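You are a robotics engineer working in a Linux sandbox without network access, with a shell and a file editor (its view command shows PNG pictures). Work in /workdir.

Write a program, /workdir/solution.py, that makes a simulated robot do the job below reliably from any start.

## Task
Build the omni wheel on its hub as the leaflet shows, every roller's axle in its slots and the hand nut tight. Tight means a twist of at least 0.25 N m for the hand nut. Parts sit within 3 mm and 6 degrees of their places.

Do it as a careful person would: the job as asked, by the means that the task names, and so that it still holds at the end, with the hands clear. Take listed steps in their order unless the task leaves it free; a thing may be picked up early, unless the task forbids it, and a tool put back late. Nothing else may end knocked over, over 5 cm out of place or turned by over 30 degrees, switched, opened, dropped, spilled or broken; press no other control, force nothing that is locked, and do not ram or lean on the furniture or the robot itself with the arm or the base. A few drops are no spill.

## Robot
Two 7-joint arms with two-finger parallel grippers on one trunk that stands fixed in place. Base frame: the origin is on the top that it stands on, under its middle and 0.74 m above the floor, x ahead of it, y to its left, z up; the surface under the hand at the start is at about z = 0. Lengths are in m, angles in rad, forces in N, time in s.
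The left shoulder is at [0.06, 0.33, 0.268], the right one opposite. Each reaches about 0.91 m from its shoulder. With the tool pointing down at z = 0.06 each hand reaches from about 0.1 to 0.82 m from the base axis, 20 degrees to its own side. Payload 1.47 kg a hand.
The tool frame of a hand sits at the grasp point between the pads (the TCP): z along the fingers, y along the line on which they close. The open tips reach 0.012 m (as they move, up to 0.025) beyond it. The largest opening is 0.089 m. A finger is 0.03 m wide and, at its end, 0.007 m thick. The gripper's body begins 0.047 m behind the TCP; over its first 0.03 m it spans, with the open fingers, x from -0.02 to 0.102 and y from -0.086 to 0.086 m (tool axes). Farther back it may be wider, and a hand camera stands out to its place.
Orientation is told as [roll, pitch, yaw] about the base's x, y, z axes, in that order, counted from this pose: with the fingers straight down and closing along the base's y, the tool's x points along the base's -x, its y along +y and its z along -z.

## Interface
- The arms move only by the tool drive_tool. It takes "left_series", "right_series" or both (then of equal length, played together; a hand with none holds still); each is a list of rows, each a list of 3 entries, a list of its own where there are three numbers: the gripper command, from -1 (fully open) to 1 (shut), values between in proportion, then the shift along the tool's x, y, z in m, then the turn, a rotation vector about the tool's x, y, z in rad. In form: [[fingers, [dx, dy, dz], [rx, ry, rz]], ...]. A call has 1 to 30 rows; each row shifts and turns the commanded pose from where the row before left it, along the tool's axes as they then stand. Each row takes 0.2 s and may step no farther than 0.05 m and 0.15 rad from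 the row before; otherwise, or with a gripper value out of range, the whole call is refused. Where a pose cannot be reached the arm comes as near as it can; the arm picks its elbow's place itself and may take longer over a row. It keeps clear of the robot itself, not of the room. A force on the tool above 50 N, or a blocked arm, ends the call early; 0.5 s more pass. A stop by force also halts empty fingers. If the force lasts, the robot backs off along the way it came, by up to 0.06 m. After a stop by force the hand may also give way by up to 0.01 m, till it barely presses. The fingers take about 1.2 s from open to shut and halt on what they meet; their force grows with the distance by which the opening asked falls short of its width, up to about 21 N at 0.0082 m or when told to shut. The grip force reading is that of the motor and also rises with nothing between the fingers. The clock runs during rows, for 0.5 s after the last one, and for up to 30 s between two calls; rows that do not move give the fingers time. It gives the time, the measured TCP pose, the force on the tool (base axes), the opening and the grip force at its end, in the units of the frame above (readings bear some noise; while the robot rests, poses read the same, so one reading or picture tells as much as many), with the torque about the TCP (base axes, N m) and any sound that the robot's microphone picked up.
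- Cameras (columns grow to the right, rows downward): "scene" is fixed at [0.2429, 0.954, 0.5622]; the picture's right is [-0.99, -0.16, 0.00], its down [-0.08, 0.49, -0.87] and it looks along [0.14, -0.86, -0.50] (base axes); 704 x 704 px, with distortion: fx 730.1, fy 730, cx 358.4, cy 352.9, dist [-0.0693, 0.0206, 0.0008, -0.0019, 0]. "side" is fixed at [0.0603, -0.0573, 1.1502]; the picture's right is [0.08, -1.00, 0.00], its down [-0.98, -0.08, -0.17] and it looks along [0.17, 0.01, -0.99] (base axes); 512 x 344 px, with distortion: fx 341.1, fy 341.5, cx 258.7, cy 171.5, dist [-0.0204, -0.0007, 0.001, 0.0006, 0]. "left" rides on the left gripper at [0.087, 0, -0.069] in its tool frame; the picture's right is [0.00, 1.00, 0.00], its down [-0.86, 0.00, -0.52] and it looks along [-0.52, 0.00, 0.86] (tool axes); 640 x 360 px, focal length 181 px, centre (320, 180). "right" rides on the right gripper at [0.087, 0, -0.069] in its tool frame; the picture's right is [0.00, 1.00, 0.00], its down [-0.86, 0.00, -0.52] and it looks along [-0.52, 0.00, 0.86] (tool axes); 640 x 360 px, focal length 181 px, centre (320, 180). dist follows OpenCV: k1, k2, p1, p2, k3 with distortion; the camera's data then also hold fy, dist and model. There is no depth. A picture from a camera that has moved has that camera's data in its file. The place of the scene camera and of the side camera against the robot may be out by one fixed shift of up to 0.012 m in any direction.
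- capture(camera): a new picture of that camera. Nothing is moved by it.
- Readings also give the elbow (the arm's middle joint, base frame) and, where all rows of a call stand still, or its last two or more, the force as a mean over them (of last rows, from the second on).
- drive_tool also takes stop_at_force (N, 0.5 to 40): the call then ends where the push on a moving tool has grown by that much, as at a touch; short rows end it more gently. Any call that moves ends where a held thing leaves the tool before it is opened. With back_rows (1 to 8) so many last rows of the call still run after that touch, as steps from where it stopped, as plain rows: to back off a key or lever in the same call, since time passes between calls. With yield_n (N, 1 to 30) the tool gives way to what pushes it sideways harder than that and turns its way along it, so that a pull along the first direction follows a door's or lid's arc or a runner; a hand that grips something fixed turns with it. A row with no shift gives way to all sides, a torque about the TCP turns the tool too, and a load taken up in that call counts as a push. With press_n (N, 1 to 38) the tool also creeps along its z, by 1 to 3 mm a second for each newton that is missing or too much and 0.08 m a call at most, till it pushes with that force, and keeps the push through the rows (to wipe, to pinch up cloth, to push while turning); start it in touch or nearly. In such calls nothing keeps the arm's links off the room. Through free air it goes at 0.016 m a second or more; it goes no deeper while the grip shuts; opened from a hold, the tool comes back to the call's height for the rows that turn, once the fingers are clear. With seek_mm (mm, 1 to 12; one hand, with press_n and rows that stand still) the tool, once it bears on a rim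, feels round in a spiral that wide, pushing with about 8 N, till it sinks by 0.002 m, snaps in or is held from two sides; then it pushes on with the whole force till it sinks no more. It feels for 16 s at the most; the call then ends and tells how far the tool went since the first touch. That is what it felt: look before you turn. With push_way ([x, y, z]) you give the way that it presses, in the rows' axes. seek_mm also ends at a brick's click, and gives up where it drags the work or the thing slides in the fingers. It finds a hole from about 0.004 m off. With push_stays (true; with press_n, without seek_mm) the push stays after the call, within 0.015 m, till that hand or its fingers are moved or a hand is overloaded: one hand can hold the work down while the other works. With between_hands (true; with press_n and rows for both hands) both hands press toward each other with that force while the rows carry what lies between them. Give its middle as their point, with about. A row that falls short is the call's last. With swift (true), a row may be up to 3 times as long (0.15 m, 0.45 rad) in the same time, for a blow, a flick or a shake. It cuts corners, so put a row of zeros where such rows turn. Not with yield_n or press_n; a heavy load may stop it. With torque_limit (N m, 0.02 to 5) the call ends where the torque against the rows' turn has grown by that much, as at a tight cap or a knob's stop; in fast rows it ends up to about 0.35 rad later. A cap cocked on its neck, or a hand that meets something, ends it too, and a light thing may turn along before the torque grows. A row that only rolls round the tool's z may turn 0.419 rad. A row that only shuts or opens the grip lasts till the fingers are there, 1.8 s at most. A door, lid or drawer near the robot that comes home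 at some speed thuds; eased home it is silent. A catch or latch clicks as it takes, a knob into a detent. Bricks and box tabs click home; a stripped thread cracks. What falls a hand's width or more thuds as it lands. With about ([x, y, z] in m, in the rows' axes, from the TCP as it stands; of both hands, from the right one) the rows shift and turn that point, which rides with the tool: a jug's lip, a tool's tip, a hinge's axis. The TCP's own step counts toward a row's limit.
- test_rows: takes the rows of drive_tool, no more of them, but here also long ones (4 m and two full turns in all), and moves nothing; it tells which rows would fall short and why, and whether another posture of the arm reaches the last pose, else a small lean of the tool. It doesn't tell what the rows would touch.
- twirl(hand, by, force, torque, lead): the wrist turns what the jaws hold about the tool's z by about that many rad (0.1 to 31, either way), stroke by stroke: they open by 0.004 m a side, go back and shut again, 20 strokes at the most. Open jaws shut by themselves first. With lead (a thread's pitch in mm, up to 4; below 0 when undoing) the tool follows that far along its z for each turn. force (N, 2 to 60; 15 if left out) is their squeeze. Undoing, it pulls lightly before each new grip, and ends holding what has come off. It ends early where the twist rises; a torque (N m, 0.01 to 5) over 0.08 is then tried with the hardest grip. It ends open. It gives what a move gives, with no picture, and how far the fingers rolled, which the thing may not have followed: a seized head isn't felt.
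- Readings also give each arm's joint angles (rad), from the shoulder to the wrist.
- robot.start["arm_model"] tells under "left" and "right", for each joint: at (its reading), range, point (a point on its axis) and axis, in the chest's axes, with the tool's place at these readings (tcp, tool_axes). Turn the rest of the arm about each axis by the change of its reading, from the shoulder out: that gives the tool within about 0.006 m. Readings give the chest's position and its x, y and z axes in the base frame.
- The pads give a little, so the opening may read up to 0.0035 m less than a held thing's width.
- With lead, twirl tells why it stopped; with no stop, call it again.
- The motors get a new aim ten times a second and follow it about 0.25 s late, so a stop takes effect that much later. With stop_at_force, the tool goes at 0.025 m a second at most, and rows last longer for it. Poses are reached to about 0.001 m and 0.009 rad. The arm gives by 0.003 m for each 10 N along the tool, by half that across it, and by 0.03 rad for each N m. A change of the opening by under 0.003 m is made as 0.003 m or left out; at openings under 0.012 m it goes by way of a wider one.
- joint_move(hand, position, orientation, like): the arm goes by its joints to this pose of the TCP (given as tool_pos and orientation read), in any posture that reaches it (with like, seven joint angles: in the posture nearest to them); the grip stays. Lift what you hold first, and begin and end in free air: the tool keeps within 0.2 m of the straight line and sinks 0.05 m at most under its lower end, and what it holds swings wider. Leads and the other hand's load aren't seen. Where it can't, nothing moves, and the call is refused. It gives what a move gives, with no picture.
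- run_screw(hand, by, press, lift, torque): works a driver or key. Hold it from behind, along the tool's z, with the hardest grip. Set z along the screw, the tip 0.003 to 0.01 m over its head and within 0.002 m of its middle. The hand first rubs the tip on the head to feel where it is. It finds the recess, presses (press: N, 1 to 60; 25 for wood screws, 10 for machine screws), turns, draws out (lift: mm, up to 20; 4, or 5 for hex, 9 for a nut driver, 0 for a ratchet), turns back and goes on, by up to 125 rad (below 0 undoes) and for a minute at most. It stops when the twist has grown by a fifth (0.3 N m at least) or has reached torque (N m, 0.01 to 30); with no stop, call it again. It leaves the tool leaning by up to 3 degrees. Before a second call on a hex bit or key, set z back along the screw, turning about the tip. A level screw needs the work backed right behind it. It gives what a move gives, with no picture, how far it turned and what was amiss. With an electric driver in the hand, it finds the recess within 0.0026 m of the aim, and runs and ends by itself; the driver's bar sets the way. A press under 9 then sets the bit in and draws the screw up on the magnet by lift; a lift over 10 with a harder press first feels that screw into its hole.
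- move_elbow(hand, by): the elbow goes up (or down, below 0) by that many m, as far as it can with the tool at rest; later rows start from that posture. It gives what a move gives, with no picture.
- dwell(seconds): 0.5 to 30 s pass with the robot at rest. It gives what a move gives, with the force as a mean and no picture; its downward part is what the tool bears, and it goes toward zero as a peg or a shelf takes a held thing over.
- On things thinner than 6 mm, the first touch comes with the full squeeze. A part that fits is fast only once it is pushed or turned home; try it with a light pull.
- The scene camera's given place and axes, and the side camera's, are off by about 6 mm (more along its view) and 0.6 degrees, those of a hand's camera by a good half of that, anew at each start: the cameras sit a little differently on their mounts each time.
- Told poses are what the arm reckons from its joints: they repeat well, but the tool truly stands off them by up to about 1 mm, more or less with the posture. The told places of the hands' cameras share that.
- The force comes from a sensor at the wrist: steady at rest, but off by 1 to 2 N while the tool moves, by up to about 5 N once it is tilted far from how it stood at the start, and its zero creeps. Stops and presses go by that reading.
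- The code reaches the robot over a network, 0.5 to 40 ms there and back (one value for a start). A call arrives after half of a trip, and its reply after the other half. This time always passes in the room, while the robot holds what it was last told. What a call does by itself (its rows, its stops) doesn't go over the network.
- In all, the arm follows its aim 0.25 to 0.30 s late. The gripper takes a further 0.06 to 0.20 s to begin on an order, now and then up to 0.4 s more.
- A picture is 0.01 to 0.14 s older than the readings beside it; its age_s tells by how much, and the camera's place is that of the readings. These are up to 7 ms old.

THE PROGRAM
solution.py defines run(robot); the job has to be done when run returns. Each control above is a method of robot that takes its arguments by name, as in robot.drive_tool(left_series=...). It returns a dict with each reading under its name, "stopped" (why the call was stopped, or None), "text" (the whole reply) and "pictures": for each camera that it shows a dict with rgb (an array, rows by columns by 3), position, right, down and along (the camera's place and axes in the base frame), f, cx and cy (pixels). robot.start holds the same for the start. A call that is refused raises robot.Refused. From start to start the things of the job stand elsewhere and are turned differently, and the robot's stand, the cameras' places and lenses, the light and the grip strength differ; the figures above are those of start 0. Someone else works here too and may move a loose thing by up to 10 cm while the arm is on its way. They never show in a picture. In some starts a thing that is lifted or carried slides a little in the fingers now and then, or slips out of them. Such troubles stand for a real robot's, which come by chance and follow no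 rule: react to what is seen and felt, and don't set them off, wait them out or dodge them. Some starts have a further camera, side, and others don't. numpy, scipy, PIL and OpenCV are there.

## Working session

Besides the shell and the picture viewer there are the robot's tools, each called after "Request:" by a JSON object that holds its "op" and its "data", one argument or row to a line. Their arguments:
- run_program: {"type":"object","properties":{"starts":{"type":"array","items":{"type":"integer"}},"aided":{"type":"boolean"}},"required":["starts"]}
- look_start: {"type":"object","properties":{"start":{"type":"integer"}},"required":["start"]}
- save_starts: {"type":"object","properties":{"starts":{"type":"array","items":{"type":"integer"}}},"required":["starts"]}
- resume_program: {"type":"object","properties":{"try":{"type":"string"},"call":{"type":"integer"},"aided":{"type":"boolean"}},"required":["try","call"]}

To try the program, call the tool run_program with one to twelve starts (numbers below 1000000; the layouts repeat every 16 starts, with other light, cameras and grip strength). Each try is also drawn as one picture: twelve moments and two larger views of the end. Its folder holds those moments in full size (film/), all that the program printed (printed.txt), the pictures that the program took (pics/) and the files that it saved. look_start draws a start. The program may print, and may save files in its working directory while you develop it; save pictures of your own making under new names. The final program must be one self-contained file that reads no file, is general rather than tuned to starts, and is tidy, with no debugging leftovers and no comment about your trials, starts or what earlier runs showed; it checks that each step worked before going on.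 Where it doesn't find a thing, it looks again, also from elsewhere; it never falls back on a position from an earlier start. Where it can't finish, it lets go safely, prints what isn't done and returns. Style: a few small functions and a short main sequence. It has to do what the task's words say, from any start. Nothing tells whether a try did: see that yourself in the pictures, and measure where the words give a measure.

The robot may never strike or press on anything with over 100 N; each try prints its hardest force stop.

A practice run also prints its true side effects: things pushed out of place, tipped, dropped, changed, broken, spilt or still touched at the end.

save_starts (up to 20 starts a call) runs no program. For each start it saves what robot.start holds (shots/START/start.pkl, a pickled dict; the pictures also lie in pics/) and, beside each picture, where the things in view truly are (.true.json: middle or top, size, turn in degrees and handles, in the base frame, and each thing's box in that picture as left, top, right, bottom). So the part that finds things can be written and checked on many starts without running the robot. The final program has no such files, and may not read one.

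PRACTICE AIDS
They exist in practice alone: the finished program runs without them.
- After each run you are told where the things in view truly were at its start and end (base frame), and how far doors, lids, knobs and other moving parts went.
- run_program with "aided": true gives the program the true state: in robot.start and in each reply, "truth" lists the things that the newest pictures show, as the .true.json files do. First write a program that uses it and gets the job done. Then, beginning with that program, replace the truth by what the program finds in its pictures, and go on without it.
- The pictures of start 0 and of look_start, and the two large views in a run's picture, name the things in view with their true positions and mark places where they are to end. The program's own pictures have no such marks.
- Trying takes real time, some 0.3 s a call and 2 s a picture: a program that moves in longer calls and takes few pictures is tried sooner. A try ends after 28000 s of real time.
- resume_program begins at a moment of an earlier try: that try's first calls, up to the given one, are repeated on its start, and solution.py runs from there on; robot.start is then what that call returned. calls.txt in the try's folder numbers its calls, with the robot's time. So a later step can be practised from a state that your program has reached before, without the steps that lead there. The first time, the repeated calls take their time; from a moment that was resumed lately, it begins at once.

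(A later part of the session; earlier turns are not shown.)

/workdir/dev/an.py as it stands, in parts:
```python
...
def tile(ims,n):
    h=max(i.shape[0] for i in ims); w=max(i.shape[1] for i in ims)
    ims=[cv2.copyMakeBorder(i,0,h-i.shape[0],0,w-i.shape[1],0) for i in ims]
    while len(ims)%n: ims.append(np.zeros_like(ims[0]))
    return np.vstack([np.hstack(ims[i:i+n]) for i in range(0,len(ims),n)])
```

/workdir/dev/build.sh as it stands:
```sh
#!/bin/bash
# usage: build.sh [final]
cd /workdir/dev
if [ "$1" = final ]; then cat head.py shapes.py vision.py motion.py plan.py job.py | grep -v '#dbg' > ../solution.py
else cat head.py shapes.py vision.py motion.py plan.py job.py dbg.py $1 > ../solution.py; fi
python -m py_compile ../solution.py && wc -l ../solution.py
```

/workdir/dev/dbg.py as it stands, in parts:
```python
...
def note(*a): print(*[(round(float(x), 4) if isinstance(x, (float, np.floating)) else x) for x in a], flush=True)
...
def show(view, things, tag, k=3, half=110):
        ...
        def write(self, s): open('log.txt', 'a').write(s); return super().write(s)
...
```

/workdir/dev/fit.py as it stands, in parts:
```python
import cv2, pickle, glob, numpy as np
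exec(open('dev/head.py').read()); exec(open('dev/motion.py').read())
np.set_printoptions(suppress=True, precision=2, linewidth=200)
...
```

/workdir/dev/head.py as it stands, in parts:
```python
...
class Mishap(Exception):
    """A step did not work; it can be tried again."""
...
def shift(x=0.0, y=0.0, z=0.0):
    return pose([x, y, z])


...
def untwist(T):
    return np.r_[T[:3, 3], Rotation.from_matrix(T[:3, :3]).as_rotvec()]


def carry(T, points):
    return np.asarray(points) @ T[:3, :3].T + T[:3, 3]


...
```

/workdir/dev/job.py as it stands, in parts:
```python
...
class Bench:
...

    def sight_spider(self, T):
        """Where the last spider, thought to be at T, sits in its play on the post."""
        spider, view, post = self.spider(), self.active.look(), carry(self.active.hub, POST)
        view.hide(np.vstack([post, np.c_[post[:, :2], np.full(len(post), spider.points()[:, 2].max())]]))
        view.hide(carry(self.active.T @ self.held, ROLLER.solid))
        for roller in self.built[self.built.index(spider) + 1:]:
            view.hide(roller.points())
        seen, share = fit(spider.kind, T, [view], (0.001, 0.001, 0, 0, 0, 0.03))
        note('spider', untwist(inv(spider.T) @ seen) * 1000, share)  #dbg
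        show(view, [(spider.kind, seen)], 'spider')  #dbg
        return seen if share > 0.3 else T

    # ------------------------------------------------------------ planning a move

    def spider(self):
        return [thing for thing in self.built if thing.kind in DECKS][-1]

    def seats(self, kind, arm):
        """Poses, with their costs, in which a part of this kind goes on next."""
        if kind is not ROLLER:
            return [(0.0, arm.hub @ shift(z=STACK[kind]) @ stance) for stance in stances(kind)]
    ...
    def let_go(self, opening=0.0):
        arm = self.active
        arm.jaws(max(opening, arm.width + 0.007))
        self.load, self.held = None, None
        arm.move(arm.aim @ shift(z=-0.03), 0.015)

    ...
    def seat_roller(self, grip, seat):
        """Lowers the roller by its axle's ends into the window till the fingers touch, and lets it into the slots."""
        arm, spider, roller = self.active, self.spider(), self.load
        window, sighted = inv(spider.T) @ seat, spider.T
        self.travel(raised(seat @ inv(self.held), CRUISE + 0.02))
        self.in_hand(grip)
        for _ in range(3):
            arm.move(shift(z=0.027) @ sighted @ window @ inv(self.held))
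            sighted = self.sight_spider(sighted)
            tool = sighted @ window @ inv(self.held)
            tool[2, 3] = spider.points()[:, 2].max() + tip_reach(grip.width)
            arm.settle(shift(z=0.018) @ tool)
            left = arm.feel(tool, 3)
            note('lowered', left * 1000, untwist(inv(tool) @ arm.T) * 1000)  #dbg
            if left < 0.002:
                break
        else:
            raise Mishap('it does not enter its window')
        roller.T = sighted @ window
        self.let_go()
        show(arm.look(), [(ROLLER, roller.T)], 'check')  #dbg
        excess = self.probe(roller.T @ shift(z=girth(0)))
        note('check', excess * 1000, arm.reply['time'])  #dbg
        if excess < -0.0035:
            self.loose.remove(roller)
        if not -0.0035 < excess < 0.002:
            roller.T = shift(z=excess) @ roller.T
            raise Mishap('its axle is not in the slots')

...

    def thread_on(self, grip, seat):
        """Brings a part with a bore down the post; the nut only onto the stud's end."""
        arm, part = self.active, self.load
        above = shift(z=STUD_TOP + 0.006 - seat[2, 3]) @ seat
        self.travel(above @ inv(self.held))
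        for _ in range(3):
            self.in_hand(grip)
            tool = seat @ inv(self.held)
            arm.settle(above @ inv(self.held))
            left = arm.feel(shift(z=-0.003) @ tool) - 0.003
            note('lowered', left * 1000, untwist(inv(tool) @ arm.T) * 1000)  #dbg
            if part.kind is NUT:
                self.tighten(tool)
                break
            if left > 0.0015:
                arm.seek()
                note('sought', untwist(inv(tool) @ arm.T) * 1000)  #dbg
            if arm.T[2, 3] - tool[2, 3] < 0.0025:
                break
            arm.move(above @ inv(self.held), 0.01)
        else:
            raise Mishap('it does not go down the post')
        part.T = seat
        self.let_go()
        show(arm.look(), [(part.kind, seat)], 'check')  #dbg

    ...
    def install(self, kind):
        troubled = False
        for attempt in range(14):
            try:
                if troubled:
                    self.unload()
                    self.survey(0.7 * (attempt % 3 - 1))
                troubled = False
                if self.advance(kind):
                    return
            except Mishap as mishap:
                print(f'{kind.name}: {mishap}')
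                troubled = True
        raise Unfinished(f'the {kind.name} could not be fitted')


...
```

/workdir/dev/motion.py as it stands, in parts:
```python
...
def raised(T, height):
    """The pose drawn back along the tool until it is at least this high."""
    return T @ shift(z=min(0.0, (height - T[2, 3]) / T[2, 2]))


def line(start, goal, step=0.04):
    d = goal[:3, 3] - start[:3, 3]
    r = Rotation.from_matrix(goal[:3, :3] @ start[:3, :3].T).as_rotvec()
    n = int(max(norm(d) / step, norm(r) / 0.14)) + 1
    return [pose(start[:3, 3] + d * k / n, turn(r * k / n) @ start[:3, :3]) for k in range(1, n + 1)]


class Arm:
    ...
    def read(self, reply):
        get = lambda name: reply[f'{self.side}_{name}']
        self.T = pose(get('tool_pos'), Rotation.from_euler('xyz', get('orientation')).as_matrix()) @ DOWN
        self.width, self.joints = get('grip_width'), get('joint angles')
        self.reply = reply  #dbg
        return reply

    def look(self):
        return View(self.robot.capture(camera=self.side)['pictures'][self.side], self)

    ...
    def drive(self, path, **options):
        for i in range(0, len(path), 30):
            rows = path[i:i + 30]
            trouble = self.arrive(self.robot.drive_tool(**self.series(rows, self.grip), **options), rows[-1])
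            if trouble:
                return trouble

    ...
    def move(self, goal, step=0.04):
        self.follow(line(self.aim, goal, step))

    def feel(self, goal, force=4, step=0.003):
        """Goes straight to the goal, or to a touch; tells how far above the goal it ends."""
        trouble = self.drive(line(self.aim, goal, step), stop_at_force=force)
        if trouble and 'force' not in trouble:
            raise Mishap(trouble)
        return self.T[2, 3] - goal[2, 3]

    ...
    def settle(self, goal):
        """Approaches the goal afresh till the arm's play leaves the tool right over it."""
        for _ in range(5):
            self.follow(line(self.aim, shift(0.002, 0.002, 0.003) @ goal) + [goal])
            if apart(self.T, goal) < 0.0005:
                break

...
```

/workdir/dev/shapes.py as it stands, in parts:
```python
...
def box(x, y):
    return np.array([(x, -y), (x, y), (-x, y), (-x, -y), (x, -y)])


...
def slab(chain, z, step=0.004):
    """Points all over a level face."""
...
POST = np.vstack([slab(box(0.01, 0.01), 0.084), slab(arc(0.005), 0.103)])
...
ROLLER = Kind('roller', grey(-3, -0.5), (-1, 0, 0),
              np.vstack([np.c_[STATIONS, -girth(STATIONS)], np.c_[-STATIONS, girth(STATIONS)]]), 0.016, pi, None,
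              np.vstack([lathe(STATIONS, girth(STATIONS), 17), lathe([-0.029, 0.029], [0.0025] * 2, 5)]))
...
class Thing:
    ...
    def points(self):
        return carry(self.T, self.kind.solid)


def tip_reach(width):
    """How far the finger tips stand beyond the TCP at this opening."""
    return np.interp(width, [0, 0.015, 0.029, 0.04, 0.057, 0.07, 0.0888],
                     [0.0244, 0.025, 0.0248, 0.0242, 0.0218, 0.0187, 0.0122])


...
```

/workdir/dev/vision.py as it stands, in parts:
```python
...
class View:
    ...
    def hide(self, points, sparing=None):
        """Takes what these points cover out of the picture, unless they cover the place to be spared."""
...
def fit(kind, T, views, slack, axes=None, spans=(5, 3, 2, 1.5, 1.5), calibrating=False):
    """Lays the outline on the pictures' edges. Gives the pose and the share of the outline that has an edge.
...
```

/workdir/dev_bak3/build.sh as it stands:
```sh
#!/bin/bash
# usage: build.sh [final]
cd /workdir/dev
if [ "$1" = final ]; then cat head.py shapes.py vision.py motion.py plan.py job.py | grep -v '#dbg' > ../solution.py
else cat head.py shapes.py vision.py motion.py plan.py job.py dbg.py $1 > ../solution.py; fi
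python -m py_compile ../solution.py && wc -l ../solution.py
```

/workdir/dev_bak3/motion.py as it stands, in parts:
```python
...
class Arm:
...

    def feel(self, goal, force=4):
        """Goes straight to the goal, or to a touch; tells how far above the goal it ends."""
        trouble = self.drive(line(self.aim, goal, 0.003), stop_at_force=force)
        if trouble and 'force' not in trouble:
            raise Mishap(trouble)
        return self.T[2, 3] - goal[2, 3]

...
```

View /workdir/v/a.png

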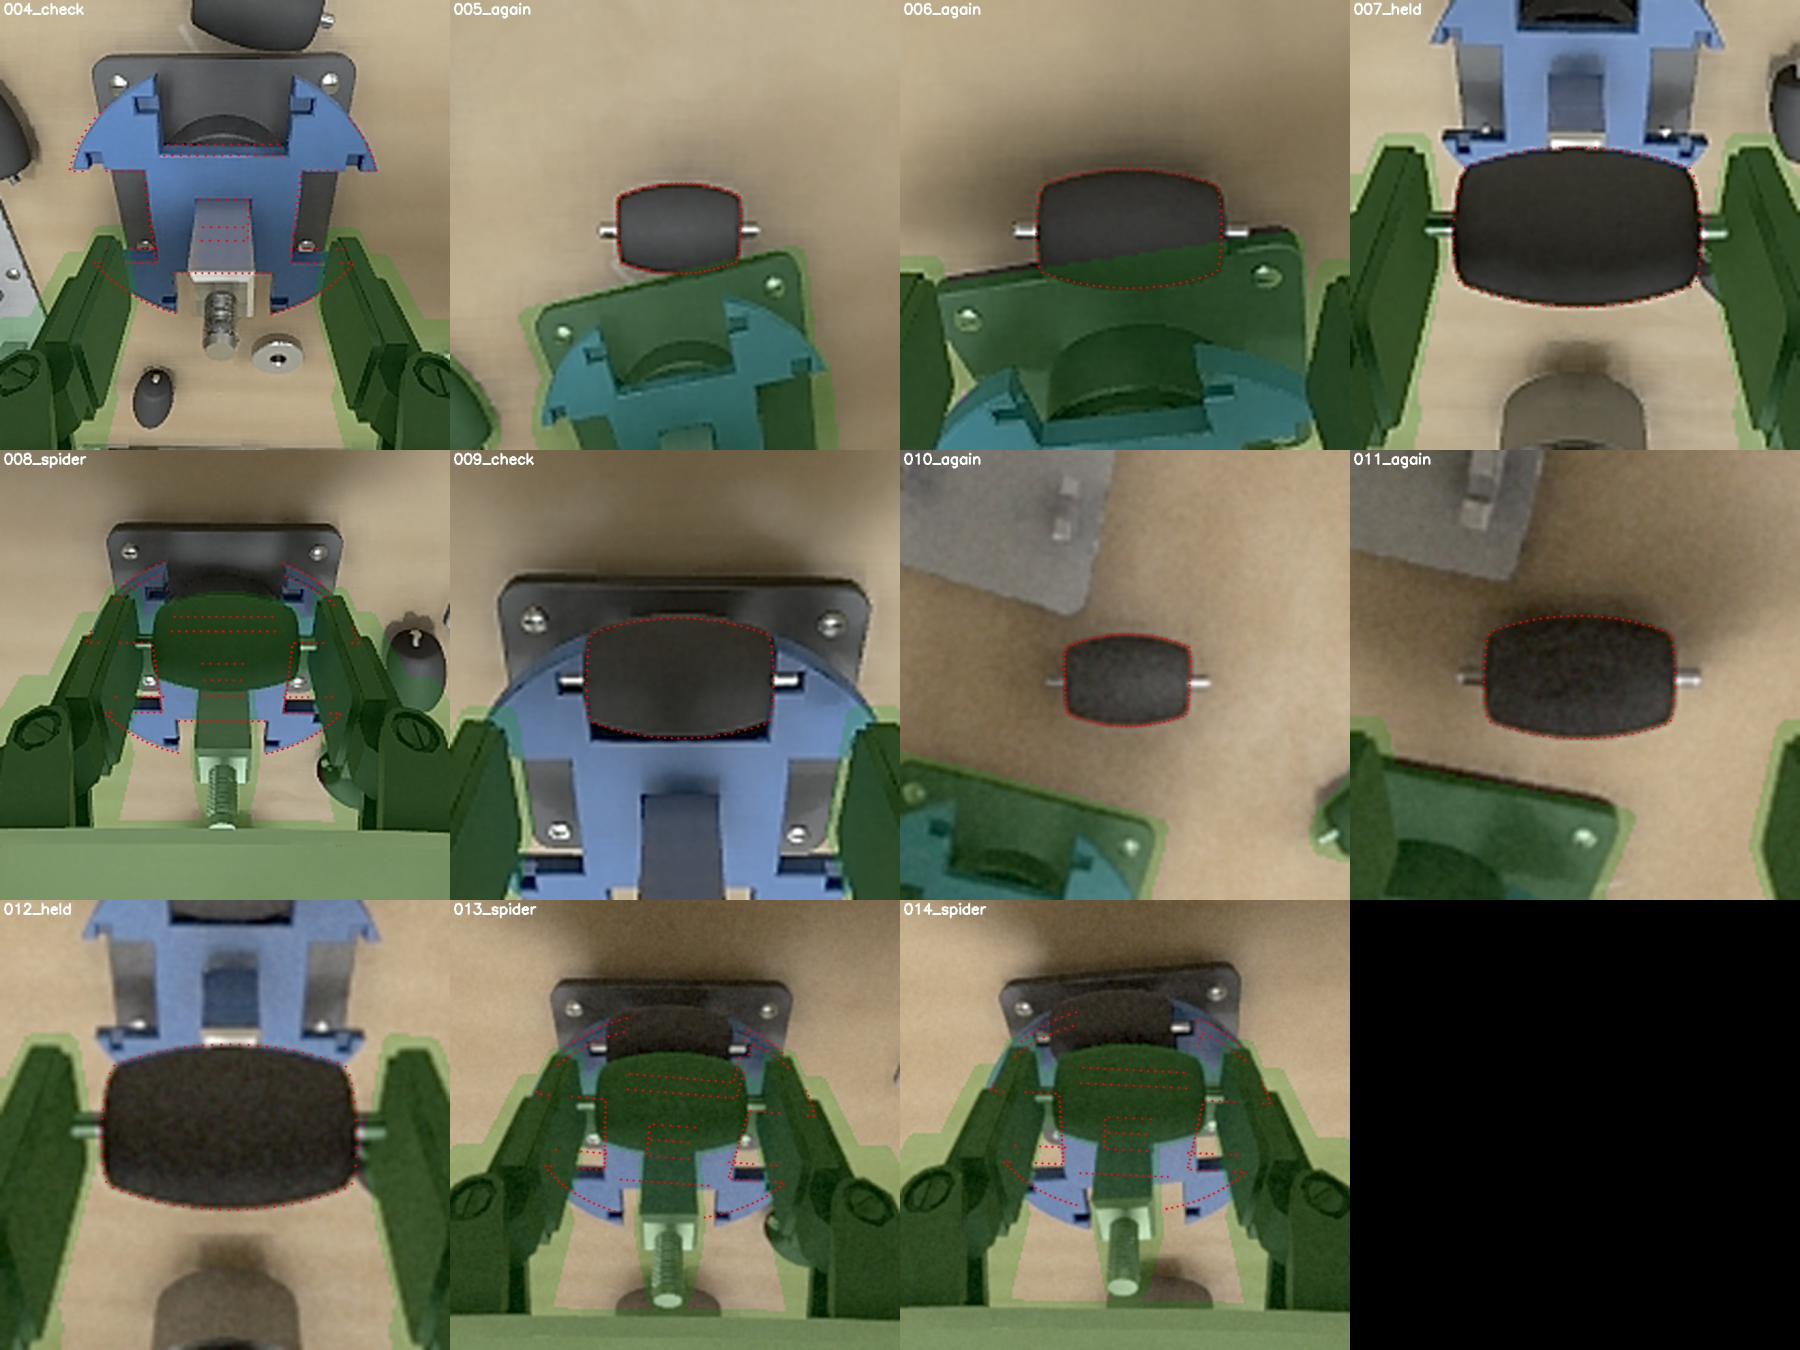

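```bash
cd /workdir
python - <<'EOF'
s = open('dev/job.py').read()
def rep(a, b):
    global s
    assert s.count(a) == 1, a
    s = s.replace(a, b)
def between(a, b, new):
    global s
    i, j = s.index(a), s.index(b)
    s = s[:i] + new + s[j:]
between('    def sight_spider(', '    # ------------------------------------------------------------ planning', '''    def wheel_view(self):
        """A view without the post and without the rollers that the last spider has got already."""
        spider, view, post = self.spider(), self.active.look(), carry(self.active.hub, POST)
        view.hide(np.vstack([post, np.c_[post[:, :2], np.full(len(post), spider.points()[:, 2].max())]]))
        for roller in self.built[self.built.index(spider) + 1:]:
            view.hide(roller.points())
        return view

    def sight_spider(self, T):
        """Where the last spider, thought to be at T, sits in its play on the post."""
        spider, view = self.spider(), self.wheel_view()
        view.hide(carry(self.active.T @ self.held, ROLLER.solid))
        seen, share = fit(spider.kind, T, [view], (0.001, 0.001, 0, 0, 0, 0.03))
        note('spider', untwist(inv(spider.T) @ seen) * 1000, share)  #dbg
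        show(view, [(spider.kind, seen)], 'spider')  #dbg
        return seen if share > 0.3 else T

    def sight_roller(self, seat):
        """Looks aslant and from above at a roller just let go; gives its pose and the share of its outline seen."""
        arm, views = self.active, [self.wheel_view()]
        arm.move(raised(arm.aim, 0.145))
        arm.drive(line(arm.aim, arm.aim @ shift(-0.09)))
        views.append(self.wheel_view())
        inward = np.sign(carry(inv(seat), arm.hub[:3, 3])[1])
        for view in views:
            view.hide(carry(seat, slab(box(0.022, 0.003), 0.003) + (0, 0.017 * inward, 0)))
        T, share = fit(ROLLER, seat, views, (0.002, 0.003, 0.003, 0, 0.1, 0.1))
        for view in views: show(view, [(ROLLER, T), (ROLLER, seat)], 'check')  #dbg
        return T, share

''')
between('            tool[2, 3] = spider.points()', '    def thread_on(', '''            tool[2, 3] = spider.points()[:, 2].max() + tip_reach(grip.width) + 0.001
            arm.settle(shift(z=0.017) @ tool)
            left = arm.feel(tool, 3)
            note('lowered', left * 1000, untwist(inv(tool) @ arm.T) * 1000)  #dbg
            if left < 0.002:
                break
        else:
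            raise Mishap('it does not enter its window')
        self.let_go()
        seat = sighted @ window
        roller.T, share = self.sight_roller(seat)
        ends = carry(inv(seat) @ roller.T, [(-0.026, 0, 0), (0.026, 0, 0)])
        note('check', ends[:, 1] * 1000, ends[:, 2] * 1000, untwist(inv(seat) @ roller.T)[0] * 1000, share, arm.reply['time'])  #dbg
        roller.T = seat

''')
rep('''"""Lowers the roller by its axle's ends into the window till the fingers touch, and lets it into the slots."""''',
    '''"""Lowers the roller by its axle's ends till the fingers almost touch the spider, and lets it into the slots."""''')
open('dev/job.py', 'w').write(s)
s = open('dev/motion.py').read()
rep('''    def feel(self, goal, force=4, step=0.003):''', '''    def feel(self, goal, force=4):''')
rep('line(self.aim, goal, step), stop_at_force', 'line(self.aim, goal, 0.003), stop_at_force')
open('dev/motion.py', 'w').write(s)
EOF
sed -i 's/for attempt in range(14):/for attempt in range(5):/' dev/job.py; dev/build.sh
```

```text
1034 ../solution.py
```

Request:
{"op": "run_program", "data": {
  "starts": [0,10,3,5]
}}

```text
start 0: the program ran to its end; ended at 578 s after 486 calls; force stops 0; side effects: none; picture: runs/019_start0/film.png
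truly, at the start (base frame, m): lower spider middle [0.248, 0.155, 0.005], turned -129.0 degrees; double spider middle [0.493, 0.187, 0.013], turned -102.0 degrees; top spider middle [0.447, 0.426, 0.008], turned 20.0 degrees; wheel roller middle [0.368, -0.371, 0.014], turned 8.0 degrees; wheel roller middle [0.56, -0.302, 0.014], turned -79.0 degrees; wheel roller middle [0.156, -0.087, 0.014], turned -47.0 degrees; wheel roller middle [0.22, 0.012, 0.014], turned -13.0 degrees; wheel roller middle [0.267, -0.105, 0.014], turned 104.0 degrees; wheel roller middle [0.496, -0.132, 0.014], turned 104.0 degrees; wheel roller middle [0.129, -0.211, 0.014], turned -94.0 degrees; wheel roller middle [0.484, -0.055, 0.014], turned -101.0 degrees; thick washer middle [0.442, 0.036, 0.005], turned 97.0 degrees; hand nut middle [0.573, -0.225, 0.009], turned 71.0 degrees; wheel leaflet middle [0.687, 0.069, 0.133], turned -91.0 degrees; wheel hub middle [0.295, 0.0, 0.062], turned -90.0 degrees
truly, at the end (base frame, m): lower spider middle [0.295, 0.0, 0.041], turned -180.0 degrees; double spider middle [0.295, 0.0, 0.058], turned -180.0 degrees; top spider middle [0.295, 0.0, 0.079], turned -90.0 degrees; wheel roller middle [0.262, -0.034, 0.068], turned -135.0 degrees; wheel roller middle [0.262, 0.033, 0.068], turned 135.0 degrees; wheel roller middle [0.296, -0.047, 0.042], turned -90.0 degrees; wheel roller middle [0.343, 0.001, 0.042], turned -180.0 degrees; wheel roller middle [0.295, 0.047, 0.042], turned -90.0 degrees; wheel roller middle [0.328, 0.033, 0.068], turned -135.0 degrees; wheel roller middle [0.329, -0.033, 0.068], turned 135.0 degrees; wheel roller middle [0.249, 0.0, 0.042], turned 0.0 degrees; thick washer middle [0.296, 0.0, 0.091], turned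 165.0 degrees; hand nut middle [0.337, 0.227, 0.009], turned -41.0 degrees; tennis ball middle [0.27, 0.31, 0.037], turned 88.0 degrees; small green dish middle [0.27, 0.31, 0.01], turned -92.0 degrees
washer: the fingers met something
The wheel is built.

start 10: the program ran to its end; ended at 601 s after 471 calls; force stops 0; side effects: none; picture: runs/019_start10/film.png
truly, at the start (base frame, m): lower spider middle [0.192, 0.171, 0.005], turned -100.0 degrees; double spider middle [0.443, 0.123, 0.013], turned -103.0 degrees; top spider middle [0.412, 0.411, 0.008], turned 161.0 degrees; wheel roller middle [0.231, -0.056, 0.014], turned 99.0 degrees; wheel roller middle [0.17, 0.012, 0.014], turned -58.0 degrees; wheel roller middle [0.408, -0.4, 0.014], turned -82.0 degrees; wheel roller middle [0.314, -0.353, 0.014], turned -150.0 degrees; wheel roller middle [0.218, -0.128, 0.014], turned 77.0 degrees; wheel roller middle [0.444, 0.0, 0.014], turned -92.0 degrees; wheel roller middle [0.544, -0.181, 0.014], turned 153.0 degrees; wheel roller middle [0.145, -0.193, 0.014], turned 29.0 degrees; thick washer middle [0.314, 0.131, 0.005], turned -84.0 degrees; hand nut middle [0.52, -0.017, 0.009], turned 36.0 degrees; wheel hub middle [0.295, 0.05, 0.062], turned -90.0 degrees; wheel leaflet middle [0.696, 0.049, 0.133], turned -89.0 degrees
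truly, at the end (base frame, m): lower spider middle [0.295, 0.05, 0.041], turned 90.0 degrees; double spider middle [0.295, 0.05, 0.058], turned 180.0 degrees; top spider middle [0.295, 0.05, 0.079], turned 90.0 degrees; wheel roller middle [0.342, 0.05, 0.042], turned 180.0 degrees; wheel roller middle [0.329, 0.083, 0.068], turned 45.0 degrees; wheel roller middle [0.295, 0.003, 0.042], turned -90.0 degrees; wheel roller middle [0.262, 0.083, 0.068], turned -45.0 degrees; wheel roller middle [0.262, 0.018, 0.068], turned -135.0 degrees; wheel roller middle [0.248, 0.05, 0.042], turned 0.0 degrees; wheel roller middle [0.296, 0.097, 0.042], turned -90.0 degrees; wheel roller middle [0.328, 0.017, 0.068], turned -45.0 degrees; thick washer middle [0.295, 0.051, 0.091], turned 180.0 degrees; hand nut middle [0.307, 0.121, 0.017], turned -49.0 degrees; tennis ball middle [0.225, 0.404, 0.037], turned 58.0 degrees; small green dish middle [0.225, 0.404, 0.01], turned -122.0 degrees
double spider: the fingers met something
The wheel is built.

start 3: the program ran to its end; ended at 612 s after 496 calls; force stops 0; side effects: none; picture: runs/019_start3/film.png
truly, at the start (base frame, m): lower spider middle [0.284, 0.453, 0.005], turned -78.0 degrees; double spider middle [0.435, 0.358, 0.013], turned -7.0 degrees; top spider middle [0.48, 0.563, 0.008], turned -4.0 degrees; wheel roller middle [0.237, -0.15, 0.014], turned 64.0 degrees; wheel roller middle [0.132, 0.078, 0.014], turned 34.0 degrees; wheel roller middle [0.144, 0.212, 0.014], turned -137.0 degrees; wheel roller middle [0.541, 0.076, 0.014], turned -36.0 degrees; wheel roller middle [0.165, 0.324, 0.014], turned 6.0 degrees; wheel roller middle [0.432, 0.239, 0.014], turned 34.0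 degrees; wheel roller middle [0.311, 0.151, 0.014], turned 109.0 degrees; wheel roller middle [0.545, -0.027, 0.014], turned -5.0 degrees; thick washer middle [0.523, 0.238, 0.005], turned 83.0 degrees; hand nut middle [0.215, 0.129, 0.009], turned 108.0 degrees; wheel hub middle [0.295, 0.25, 0.062], turned -90.0 degrees; tennis ball middle [0.13, 0.523, 0.037], turned 126.0 degrees; small green dish middle [0.13, 0.523, 0.01], turned -54.0 degrees
truly, at the end (base frame, m): lower spider middle [0.295, 0.25, 0.041], turned -90.0 degrees; double spider middle [0.435, 0.358, 0.013], turned -7.0 degrees; top spider middle [0.48, 0.563, 0.008], turned -4.0 degrees; wheel roller middle [0.237, -0.15, 0.014], turned 64.0 degrees; wheel roller middle [0.294, 0.297, 0.049], turned 90.0 degrees; wheel roller middle [0.144, 0.212, 0.014], turned -137.0 degrees; wheel roller middle [0.22, -0.06, 0.014], turned -90.0 degrees; wheel roller middle [0.165, 0.324, 0.014], turned 6.0 degrees; wheel roller middle [0.341, 0.25, 0.042], turned 0.0 degrees; wheel roller middle [0.294, 0.203, 0.042], turned 90.0 degrees; wheel roller middle [0.2, 0.04, 0.014], turned 150.0 degrees; thick washer middle [0.523, 0.238, 0.005], turned 83.0 degrees; hand nut middle [0.215, 0.129, 0.009], turned 108.0 degrees; tennis ball middle [0.13, 0.523, 0.037], turned 126.0 degrees; small green dish middle [0.13, 0.523, 0.01], turned -54.0 degrees; wheel hub middle [0.295, 0.25, 0.062], turned -90.0 degrees
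roller: stopped in row 12 (left hand): the held thing left the tool; the commanded pose is now the measured one
roller: right hand out of reach, approached as far as the arm can
roller: right hand out of reach, approached as far as the arm can
roller: right hand out of reach, approached as far as the arm can
roller: right hand out of reach, approached as far as the arm can
roller: right hand out of reach, approached as far as the arm can
Not finished: the roller could not be fitted. Left to fit: roller, double spider, roller, roller, roller, roller, top spider, washer, hand nut

start 5: the program ran to its end; ended at 550 s after 465 calls; force stops 0; side effects: none; picture: runs/019_start5/film.png
truly, at the start (base frame, m): lower spider middle [0.213, 0.176, 0.005], turned 145.0 degrees; double spider middle [0.445, 0.164, 0.013], turned -175.0 degrees; top spider middle [0.433, 0.332, 0.008], turned 144.0 degrees; wheel roller middle [0.396, 0.051, 0.014], turned 173.0 degrees; wheel roller middle [0.461, -0.177, 0.015], turned -90.0 degrees; wheel roller middle [0.28, -0.377, 0.014], turned -166.0 degrees; wheel roller middle [0.177, -0.268, 0.014], turned -172.0 degrees; wheel roller middle [0.466, 0.048, 0.014], turned -139.0 degrees; wheel roller middle [0.464, -0.365, 0.014], turned -60.0 degrees; wheel roller middle [0.198, -0.06, 0.014], turned -136.0 degrees; wheel roller middle [0.363, -0.183, 0.018], turned 174.0 degrees; thick washer middle [0.502, -0.258, 0.005], turned 121.0 degrees; hand nut middle [0.505, -0.065, 0.009], turned -23.0 degrees; wheel hub middle [0.295, 0.05, 0.062], turned -90.0 degrees; wheel leaflet middle [0.678, 0.065, 0.133], turned -91.0 degrees; tennis ball middle [0.255, 0.336, 0.037], turned 93.0 degrees
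truly, at the end (base frame, m): lower spider middle [0.295, 0.05, 0.041], turned 0.0 degrees; double spider middle [0.295, 0.05, 0.058], turned -180.0 degrees; top spider middle [0.295, 0.05, 0.079], turned 90.0 degrees; wheel roller middle [0.342, 0.05, 0.042], turned -180.0 degrees; wheel roller middle [0.328, 0.017, 0.068], turned -45.0 degrees; wheel roller middle [0.262, 0.084, 0.068], turned -45.0 degrees; wheel roller middle [0.328, 0.084, 0.068], turned -135.0 degrees; wheel roller middle [0.295, 0.097, 0.042], turned -90.0 degrees; wheel roller middle [0.295, 0.004, 0.042], turned -90.0 degrees; wheel roller middle [0.248, 0.05, 0.042], turned 0.0 degrees; wheel roller middle [0.262, 0.017, 0.068], turned 45.0 degrees; thick washer middle [0.296, 0.05, 0.091], turned -156.0 degrees; hand nut middle [0.291, 0.235, 0.009], turned -170.0 degrees; tennis ball middle [0.255, 0.336, 0.037], turned 93.0 degrees; small green dish middle [0.255, 0.337, 0.01], turned -87.0 degrees
The wheel is built.
```

```bash
cd /workdir && for s in 0 10 5; do grep -A30 'PLAN washer' runs/019_start$s/log.txt | grep -v '^test\|^find' | sed 's/  */ /g' | cut -c1-420 | tail -22; echo; done; grep -h '^check' runs/019_start*/log.txt | sed 's/  */ /g'; tail -8 runs/019_start5/calls.txt | cut -c1-200
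```

```text
again (442.2 35.3 -10.3 y52) [ 0.15 0.08 -10.3 -19.97 62.8 -12.17] 1.0
again (442.3 35.4 -10.3 y63) [ 0.13 0.01 0.01 -12.23 -3.97 194.87] 0.6326
stopped stopped in row 10 (left hand): the force on the tool changed by as much as was asked; the commanded pose now l (442.9 37.5 23.9 y-117) [0.2, -0.1, 0.7] 0.0507
washer: the fingers met something
PLAN washer right 2.4 (442.4 35.0 0.0 y83) [ 0. 0. -0.03 0. 0. 0. ] 0.036 0.05 seat (295.3 0.2 86.2 y150) [ 0.53 0.76 0.03 5.59 0. -0. 0. ] [ 0.41 0.95 0.11 4.62 -0. 0. 0. ] 492.1
again (442.1 36.5 0.0 y83) [ 1.41 0.46 -0. -0. 0. -1.39] 0.9138
again (442.1 36.2 0.0 y77) [ -0.31 -0.01 -0. 0. 0. -101.96] 0.8447
grasp 0.0359 0.0353 (442.5 35.9 26.0 y-103) [ 0.43 -0.28 0.08]
in hand [-2.42 -0. 3.62] [-23.66 -32.24 -1.06] 0.78 0.0347
stopped stopped in row 6 (right hand): the force on the tool changed by as much as was asked; the commanded pose now l (297.2 -0.6 129.0 y-30) [0.1, 0.0, -1.0] 0.0347
lowered 13.3137 [ 0.7 -1.31 -13.27 2.25 0.83 1.89]
stopped stopped in row 2 (right hand): it sank and bears again, or is held from two sides; the commanded pose is now t (294.7 0.0 111.6 y-30) [0.2, -0.1, 0.0] 0.0347
sought [-2.32 -0.16 4.02 -6.72 2.8 0.85]
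PLAN hand nut right 2.4 (573.9 -225.7 -0.0 y11) [-0. -0. -0.03 0. 0. -1.05] 0.035 0.049 seat (295.3 0.2 95.2 y-120) [ 0.52 0.2 0.03 5.24 -0. -0. 0. ] [ 0.41 0.95 0.12 2. -0. 0. 0. ] 523.1
again (573.7 -224.7 -0.0 y11) [ 0.09 1.04 -0. -0. 0. -4.46] 0.9667
again (573.4 -225.4 -0.0 y11) [-0.46 -0.66 -0. -0. 0. -7.21] 0.6217
grasp 0.0353 0.0339 (573.4 -225.4 28.6 y-109) [-0.07 0.03 0.15]
in hand [-8.88 0. 6.65] [ 9.08 77.06 -6.66] 0.57 0.0339
stopped stopped in row 6 (right hand): the force on the tool changed by as much as was asked; the commanded pose now l (288.8 10.1 130.8 y120) [0.1, 0.1, -0.2] 0.0339
lowered 1.0385 [ 0.21 -0.34 -1.06 -2.75 -1.96 -1.47]
twirl the grip shut on nothing ['fingers rolled=3.665'] [ -0.03 0.05 1.97 2.11 1.77 520.52] 0.0 571.0
The wheel is built.

PLAN washer left 2.1 (313.6 132.3 0.0 y-119) [ 0.01 0. -0.03 0. 0. 0. ] 0.036 0.05 seat (294.7 50.6 86.2 y150) [ 0.32 -0.64 0.03 4.84 -0. -0. 0. ] [ 0.37 -0.87 0.11 3.49 0. 0. -0. ] 510.9
again (313.3 132.2 -0.0 y-120) [ 0.25 -0.26 -0. -0. 0. -8.92] 0.8571
again (313.9 131.7 -0.0 y-117) [ 0.1 0.77 -0. -0. 0. 50.17] 0.7202
grasp 0.0359 0.036 (316.9 137.9 26.0 y63) [-0.16 -0.03 0.08]
in hand [-2.81 -0. 1.6 ] [-9. 28.03 0.54] 0.78 0.036
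stopped stopped in row 5 (left hand): the force on the tool changed by as much as was asked; the commanded pose now li (304.1 45.1 128.3 y-30) [0.3, -0.3, 0.0] 0.036
lowered 14.7818 [ 0.02 -0.21 -14.79 -2. -1.97 0.22]
stopped stopped in row 2 (left hand): it sank and bears again, or is held from two sides; the commanded pose is now th (301.5 46.1 111.3 y-30) [0.2, 0.2, 1.5] 0.0356
sought [ -2.26 0.35 2.28 -7.3 -10. -8.75]
PLAN hand nut left 2.4 (519.3 -14.9 -0.0 y35) [-0. -0. -0.03 0. 0. -1.05] 0.035 0.049 seat (294.7 50.6 95.2 y0) [ 0.57 -0.64 0.03 2.3 -0. 0. 0. ] [ 0.36 -0.87 0.12 1.92 0. 0. -0. ] 543.3
again (520.1 -16.4 -0.0 y36) [-0.16 -1.72 -0. -0. 0. 11.87] 1.0
again (520.1 -16.7 -0.0 y35) [-0.22 -0.24 -0. -0. 0. -7.66] 0.7319
grasp 0.0353 0.034 (519.9 -16.9 28.9 y-85) [-0.22 -0.21 0.45]
in hand [-7.3 0. 6.54] [ 25.03 105.31 -4.61] 0.4 0.034
stopped stopped in row 6 (left hand): the force on the tool changed by as much as was asked; the commanded pose now li (290.3 40.3 131.4 y-120) [0.1, -0.5, 0.3] 0.034
lowered 2.0812 [-0.22 -0.43 -2.08 -3.51 3.23 1.12]
twirl the grip shut on nothing ['fingers rolled=4.712'] [ -5.46 2.66 -12. 3.38 1.89 -1560.72] 0.0 594.1
The wheel is built.

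PLAN washer right 2.9 (502.3 -257.6 0.0 y61) [ 0. 0. -0.03 0. 0. 0. ] 0.036 0.05 seat (294.9 49.8 86.2 y150) [ 0.45 0.16 0.03 5.39 -0. 0. 0. ] [ 0.45 1.02 0.11 4.68 -0. 0. 0. ] 413.3
again (501.8 -257.9 -7.3 y60) [ -0.53 0.33 -7.34 25.14 103.52 -11.15] 1.0
again (502.7 -257.7 -2.0 y66) [ 0. -0.55 5.37 -55.92 -59.6 107.84] 0.8185
grasp 0.0359 0.0355 (503.1 -256.0 25.2 y-114) [0.54 0.45 1.32]
in hand [-0.66 0. 1.54] [-36.87 -64.7 -0.37] 0.57 0.0355
stopped stopped in row 6 (right hand): the force on the tool changed by as much as was asked; the commanded pose now l (292.9 50.3 127.3 y-30) [-1.1, 0.6, 0.4] 0.0355
lowered 13.4637 [ 0.9 -0.92 -13.41 -4.55 -1.76 1.63]
stopped stopped in row 2 (right hand): it sank and bears again, or is held from two sides; the commanded pose is now t (292.0 51.0 111.1 y-30) [0.0, -0.4, 0.8] 0.0355
sought [-1.36 -0.48 2.67 -1.7 5.31 3.38]
PLAN hand nut right 2.4 (505.0 -64.4 -0.0 y36) [-0. -0. -0.03 0. 0. -1.05] 0.035 0.049 seat (294.9 49.8 95.2 y-120) [ 0.52 0.54 0.03 5.14 -0. 0. 0. ] [ 0.45 1.02 0.12 2.06 -0. 0. 0. ] 496.8
again (505.3 -64.1 -0.0 y37) [ 0.43 0.1 -0. -0. 0. 19.78] 0.9667
again (503.5 -62.9 -4.4 y38) [-0.61 2.04 -4.43 91.1 34.16 8.36] 0.7044
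grasp 0.0353 0.0343 (507.4 -64.0 26.6 y-82) [1.47 0.32 2.72]
in hand [-7.05 -0. 4.73] [ 11.28 140.86 -4.61] 0.47 0.0343
stopped stopped in row 6 (right hand): the force on the tool changed by as much as was asked; the commanded pose now l (289.0 59.9 129.3 y120) [0.3, 0.0, 1.2] 0.0343
lowered 0.7264 [-0.36 0.25 -0.68 -0.33 -3.23 -0.25]
twirl the grip shut on nothing ['fingers rolled=3.491'] [ 0.16 1.74 2.59 1.36 -2.95 348.53] 0.0 542.3
The wheel is built.

check [ 0.22 -0.06] [2.1 2.1] -0.0266 0.5745 158.8
check [-0.47 -0.16] [3.94 5.76] 1.1148 0.4914 186.9
check [ 0.1 -0.78] [4.75 2.12] -0.1541 0.495 217.9
check [-1.03 -1.09] [3.05 2.61] 0.3963 0.5353 244.9
check [0.5 0.33] [0.06 0.41] 0.2332 0.5926 297.4
check [0.52 0.13] [0.01 0.07] -0.5472 0.7168 334.3
check [0.59 0.3 ] [2.07 1.78] 0.0609 0.5973 361.6
check [-0.37 -0.39] [0.28 1.48] 0.4381 0.6897 418.3
check [-1.2 -0.26] [1.79 2.24] 0.6559 0.524 182.5
check [-1.71 -0.22] [4.68 7.07] 0.6966 0.4636 209.2
check [-0.66 -1.6 ] [5.62 4.38] -0.3634 0.5668 237.1
check [-1.44 0.46] [7.07 6.28] 0.1111 0.5113 269.9
check [0.76 0.79] [0.47 1.5 ] -0.0531 0.6677 393.5
check [ 0.62 -0.13] [-0.18 0.35] -0.3245 0.7145 422.9
check [ 0.41 -0.11] [ 0.21 -0.27] -0.5603 0.6274 455.6
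check [0.3 0.26] [2.34 2.13] 0.0449 0.5389 481.7
check [ 0.16 -0.16] [4.5 4.9] -1.0474 0.4664 148.1
check [-0.99 0.41] [2.1 2.78] 0.0806 0.4626 173.8
check [-0.02 1.37] [12.97 0.21] 1.6422 0.605 261.5
check [0.27 0.97] [0.03 0.56] 0.2248 0.5238 186.5
check [0.25 1.3 ] [3.05 4.49] 0.5753 0.4738 211.7
check [0.94 1.13] [1.59 4.11] -0.6305 0.5269 241.4
check [2.2 0.96] [7.06 2.35] -0.4758 0.4546 272.0
check [0.84 1.42] [0.24 0.33] -0.1106 0.8579 324.7
check [1.12 0.78] [ 2.01 -0.19] 0.1973 0.5415 352.4
check [1.99 0.75] [ 2.82 -0.21] -0.1735 0.6761 379.8
check [0.28 0.16] [-0.18 -0.03] 0.2691 0.7287 437.1
458 520.1 s drive_tool
459 542.3 s twirl
460 543.3 s drive_tool
461 544.5 s drive_tool
462 544.5 s capture
463 545.2 s drive_tool
464 548.1 s joint_move
465 549.7 s drive_tool
```

```bash
cd /workdir && ls runs/019_start5/ov | grep jpg | tail -9 | tr '\n' ' '; python - <<'EOF'
import glob, cv2, numpy as np
exec(open('/workdir/dev/an.py').read())
fs=[]
for s in (0,10,5): fs+=sorted(glob.glob(f'/workdir/runs/019_start{s}/ov/*.jpg'))[-8:]
fs=[f for f in fs if 'check' not in f]
im=tile([cv2.imread(f) for f in fs],6); s=min(1,2000/im.shape[1]); cv2.imwrite('/workdir/v/a.png',cv2.resize(im,None,fx=s,fy=s,interpolation=cv2.INTER_AREA))
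EOF
dev/lg 019_start3 1 80 200
```

```text
065_check.jpg 066_again.jpg 067_again.jpg 068_held.jpg 069_check.jpg 070_again.jpg 071_again.jpg 072_held.jpg 073_check.jpg calib left (293.9 250.4 -0.0 y-0) [1.27 -0.57 0.18 -6.06 -1.45 5.83] 0.7952
calib right (295.5 250.9 -0.0 y-0) [0.28 -1.38 -6.45 -1.98 1.14 0.37] 0.8277
PLAN lower spider left 2.5 (282.9 453.6 0.0 y101) [0. 0. -0.02 0. 0. 0. ] 0.058 0.072 seat (293.9 250.4 36.2 y90) [0.25 0.51 0.02 1.26 0. 0. -0. ] [0.25 -0.33 0.06 1.89 0. 0. -0. ] 92.7
again (282.9 452.9 0.0 y101) [-0.71 0.17 -0. -0. 0. -2.5 ] 0.9546
again (282.8 452.7 -0.0 y101) [-0.19 0.16 -0. 0. -0. 1.18] 0.8872
grasp 0.058 0.058 (282.5 452.7 23.0 y-79) [-0.28 0.01 -0.06]
in hand [-0.14 0. 1. ] [13.49 14.26 19.69] 0.56 0.058
lowered -0.0989 [0.1 -0. 0.1 0.01 3.01 -3.85]
PLAN roller left 2.0 (309.3 152.6 14.5 y16) [0. 0. -0.02 0. 0. -1.57] 0.058 0.072 seat (293.6 203.3 42.2 y-0) [0.31 -0.62 0.03 2.47 0. -0. 0. ] [0.27 -0.5 0.06 2.06 0. 0. -0. ] 125.4
again (308.9 152.0 14.5 y19) [-0.6 -0.44 0. 0. 0. 41.29] 1.0
again (309.0 152.2 14.5 y18) [0.17 0.18 0. 0. 0. -2.12] 0.8928
grasp 0.058 0.058 (308.8 152.1 29.8 y-72) [-0.16 -0.09 -0.26]
in hand [0.44 0. 0.18] [12.92 6.99 34.33] 0.93 0.058
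spider [0.54 0.58 -0. -0. -0. 3.34] 0.7224
lowered -0.4615 [0.28 0.57 0.46 0.03 -5. 4.11]
check [0.16 -0.16] [4.5 4.9] -1.0474 0.4664 148.1
PLAN roller left 2.4 (431.3 238.1 14.5 y123) [0. 0. -0.02 0. 0. -1.57] 0.058 0.072 seat (341.0 250.1 42.2 y90) [0.38 -0.24 0.03 3.97 0. 0. -0. ] [0.29 -0.28 0.06 3.41 0. 0. -0. ] 148.1
again (430.8 238.5 14.5 y124) [0.66 0.17 -0. -0. 0. 2.1 ] 0.9652
again (430.5 238.7 14.5 y124) [0.32 0.12 0. 0. -0. 3.89] 0.909
grasp 0.058 0.058 (430.2 238.8 30.2 y34) [-0.31 0.05 0.14]
in hand [0.11 -0. -0.55] [-20.27 -2.72 -26. ] 0.78 0.058
spider [0.3 0.99 0. 0. -0. -23.3 ] 0.7693
lowered 0.2385 [0.27 0.38 -0.24 -2. 2. -1.66]
check [-0.99 0.41] [2.1 2.78] 0.0806 0.4626 173.8
PLAN roller left 2.7 (545.6 -27.7 14.5 y85) [0. 0. -0.02 0. 0. -1.57] 0.058 0.072 seat (294.3 297.5 42.2 y180) [0.6 -0.63 0.03 3.69 -0. 0. 0. ] [0.24 -0.14 0.06 4.84 0. 0. -0. ] 173.8
again (543.3 -27.7 14.5 y85) [-0.22 2.34 -0. 0. 0. -2.47] 0.9179
again (543.1 -27.4 14.5 y85) [0.32 0.15 0. -0. -0. 0.52] 0.8367
grasp 0.058 0.058 (543.1 -27.5 30.0 y-5) [-0.04 -0.15 -0.06]
stopped stopped in row 12 (left hand): the held thing left the tool; the commanded pose is now the measured one (388.9 233.4 173.9 y62) [0.4, -0.4, -0.4] 0.0152
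roller: stopped in row 12 (left hand): the held thing left the tool; the commanded pose is now the measured one
PLAN roller right 2.4 (130.3 79.5 14.5 y127) [0. 0. -0.02 0. 0. -1.57] 0.058 0.072 seat (294.3 297.5 42.2 y180) [0.42 1.4 0.03 3.9 0. 0. -0. ] [0.67 1.21 0.06 2.79 0. 0. -0. ] 231.6
again (131.3 77.6 14.5 y124) [-2.12 0.24 -0. 0. -0. -50.34] 1.0
again (131.7 77.3 14.5 y123) [-0.42 -0.15 -0. 0. 0. -4.02] 0.8616
grasp 0.058 0.058 (131.6 77.1 30.3 y34) [-0.09 -0.24 0.24]
in hand [0.37 -0. 0.51] [-9.76 -0.94 -5.95] 0.99 0.058
spider [0.26 -0.69 -0. -0. -0. -33.98] 0.5888
lowered 1.2385 [0.41 0.07 -1.24 -3. 2. 1.12]
check [-0.02 1.37] [12.97 0.21] 1.6422 0.605 261.5
PLAN roller right 2.4 (390.5 297.7 14.1 y129) [0. 0. -0.02 0. 0. -1.57] 0.058 0.072 seat (246.8 250.8 42.2 y-90) [0.71 1.09 0.03 3.54 0.01 -0.19 0. ] [0.61 1.26 0.06 1.27 0. 0. -0. ] 261.5
again (391.0 296.8 14.1 y133) [-0.98 0.18 -0.08 -6.9 -9.79 62.2 ] 1.0
again (391.0 296.5 14.1 y135) [-0.15 0.25 0.02 -5.02 -7.13 45.29] 0.9349
grasp 0.058 0.0576 (388.3 295.8 30.1 y46) [0.24 -0.16 0.68]
stopped right hand out of reach, approached as far as the arm can (260.1 256.7 177.9 y163) [0.3, 0.3, -0.5] 0.0576
roller: right hand out of reach, approached as far as the arm can
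PLAN roller right 2.9 (200.6 43.3 14.5 y55) [0. 0. -0.02 0. 0. -1.57] 0.058 0.072 seat (246.8 250.8 42.2 y-90) [0.4 1.21 0.03 4.96 -0. 0. 0. ] [0.61 1.26 0.06 1.27 0. 0. -0. ] 315.7
again (201.3 42.6 14.5 y56) [-0.17 -0.96 0. 0. 0. 12.49] 0.9076
again (201.4 42.2 14.5 y56) [-0.33 -0.34 -0. 0. 0. 6.08] 0.8306
grasp 0.058 0.058 (201.4 42.2 30.1 y-33) [0.03 0.03 0.04]
stopped right hand out of reach, approached as far as the arm can (239.3 207.3 174.8 y136) [0.0, 0.3, -0.1] 0.058
roller: right hand out of reach, approached as far as the arm can
PLAN roller right 2.9 (198.4 41.9 14.5 y59) [0. 0. -0.02 0. 0. -1.57] 0.058 0.072 seat (246.8 250.8 42.2 y-90) [0.4 1.21 0.03 4.9 -0. 0. 0. ] [0.61 1.26 0.06 1.27 0. 0. -0. ] 391.9
again (198.9 40.5 14.5 y60) [-0.9 -1.12 -0. 0. 0. 21.95] 0.9643
again (199.0 40.5 14.5 y60) [0.07 -0.18 -0. 0. 0. 1.57] 0.8952
grasp 0.058 0.058 (199.0 40.8 30.3 y-29) [-0.05 0.31 0.24]
stopped right hand out of reach, approached as far as the arm can (238.2 206.1 175.4 y135) [0.3, 0.6, -0.1] 0.058
roller: right hand out of reach, approached as far as the arm can
PLAN roller right 2.9 (539.0 75.3 14.5 y53) [0. 0. -0.02 0. 0. -1.57] 0.058 0.072 seat (246.8 250.8 42.2 y-90) [0.63 0.7 0.03 4.49 -0. 0. 0. ] [0.61 1.26 0.06 1.27 0. 0. -0. ] 471.3
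again (540.9 76.4 14.5 y54) [2.09 -0.9 -0. 0. 0. 7.31] 0.9483
again (541.0 76.5 14.5 y54) [0.15 0.03 0. 0. 0. 0.91] 0.8643
grasp 0.058 0.058 (540.9 76.0 30.3 y-37) [-0.09 -0.54 0.24]
stopped right hand out of reach, approached as far as the arm can (263.8 245.3 177.8 y168) [0.2, 0.5, -0.6] 0.058
roller: right hand out of reach, approached as far as the arm can
PLAN roller right 2.9 (199.9 40.4 14.5 y59) [0. 0. -0.02 0. 0. -1.57] 0.058 0.072 seat (246.8 250.8 42.2 y-90) [0.4 1.21 0.03 4.89 0. -0. 0. ] [0.61 1.26 0.06 1.27 0. 0. -0. ] 550.9
again (201.0 39.4 14.5 y60) [-0.36 -1.46 0. 0. 0. 9.9 ] 0.9911
again (201.0 39.3 14.5 y60) [-0.07 -0.05 -0. 0. 0. 1.23] 0.8906
grasp 0.058 0.058 (200.9 39.3 30.1 y-30) [-0.07 -0.01 0.04]
stopped right hand out of reach, approached as far as the arm can (238.4 205.9 175.5 y136) [0.1, 0.7, -0.1] 0.058
roller: right hand out of reach, approached as far as the arm can
Not finished: the roller could not be fitted. Left to fit: roller, double spider, roller, roller, roller, roller, top spider, washer, hand nut
```

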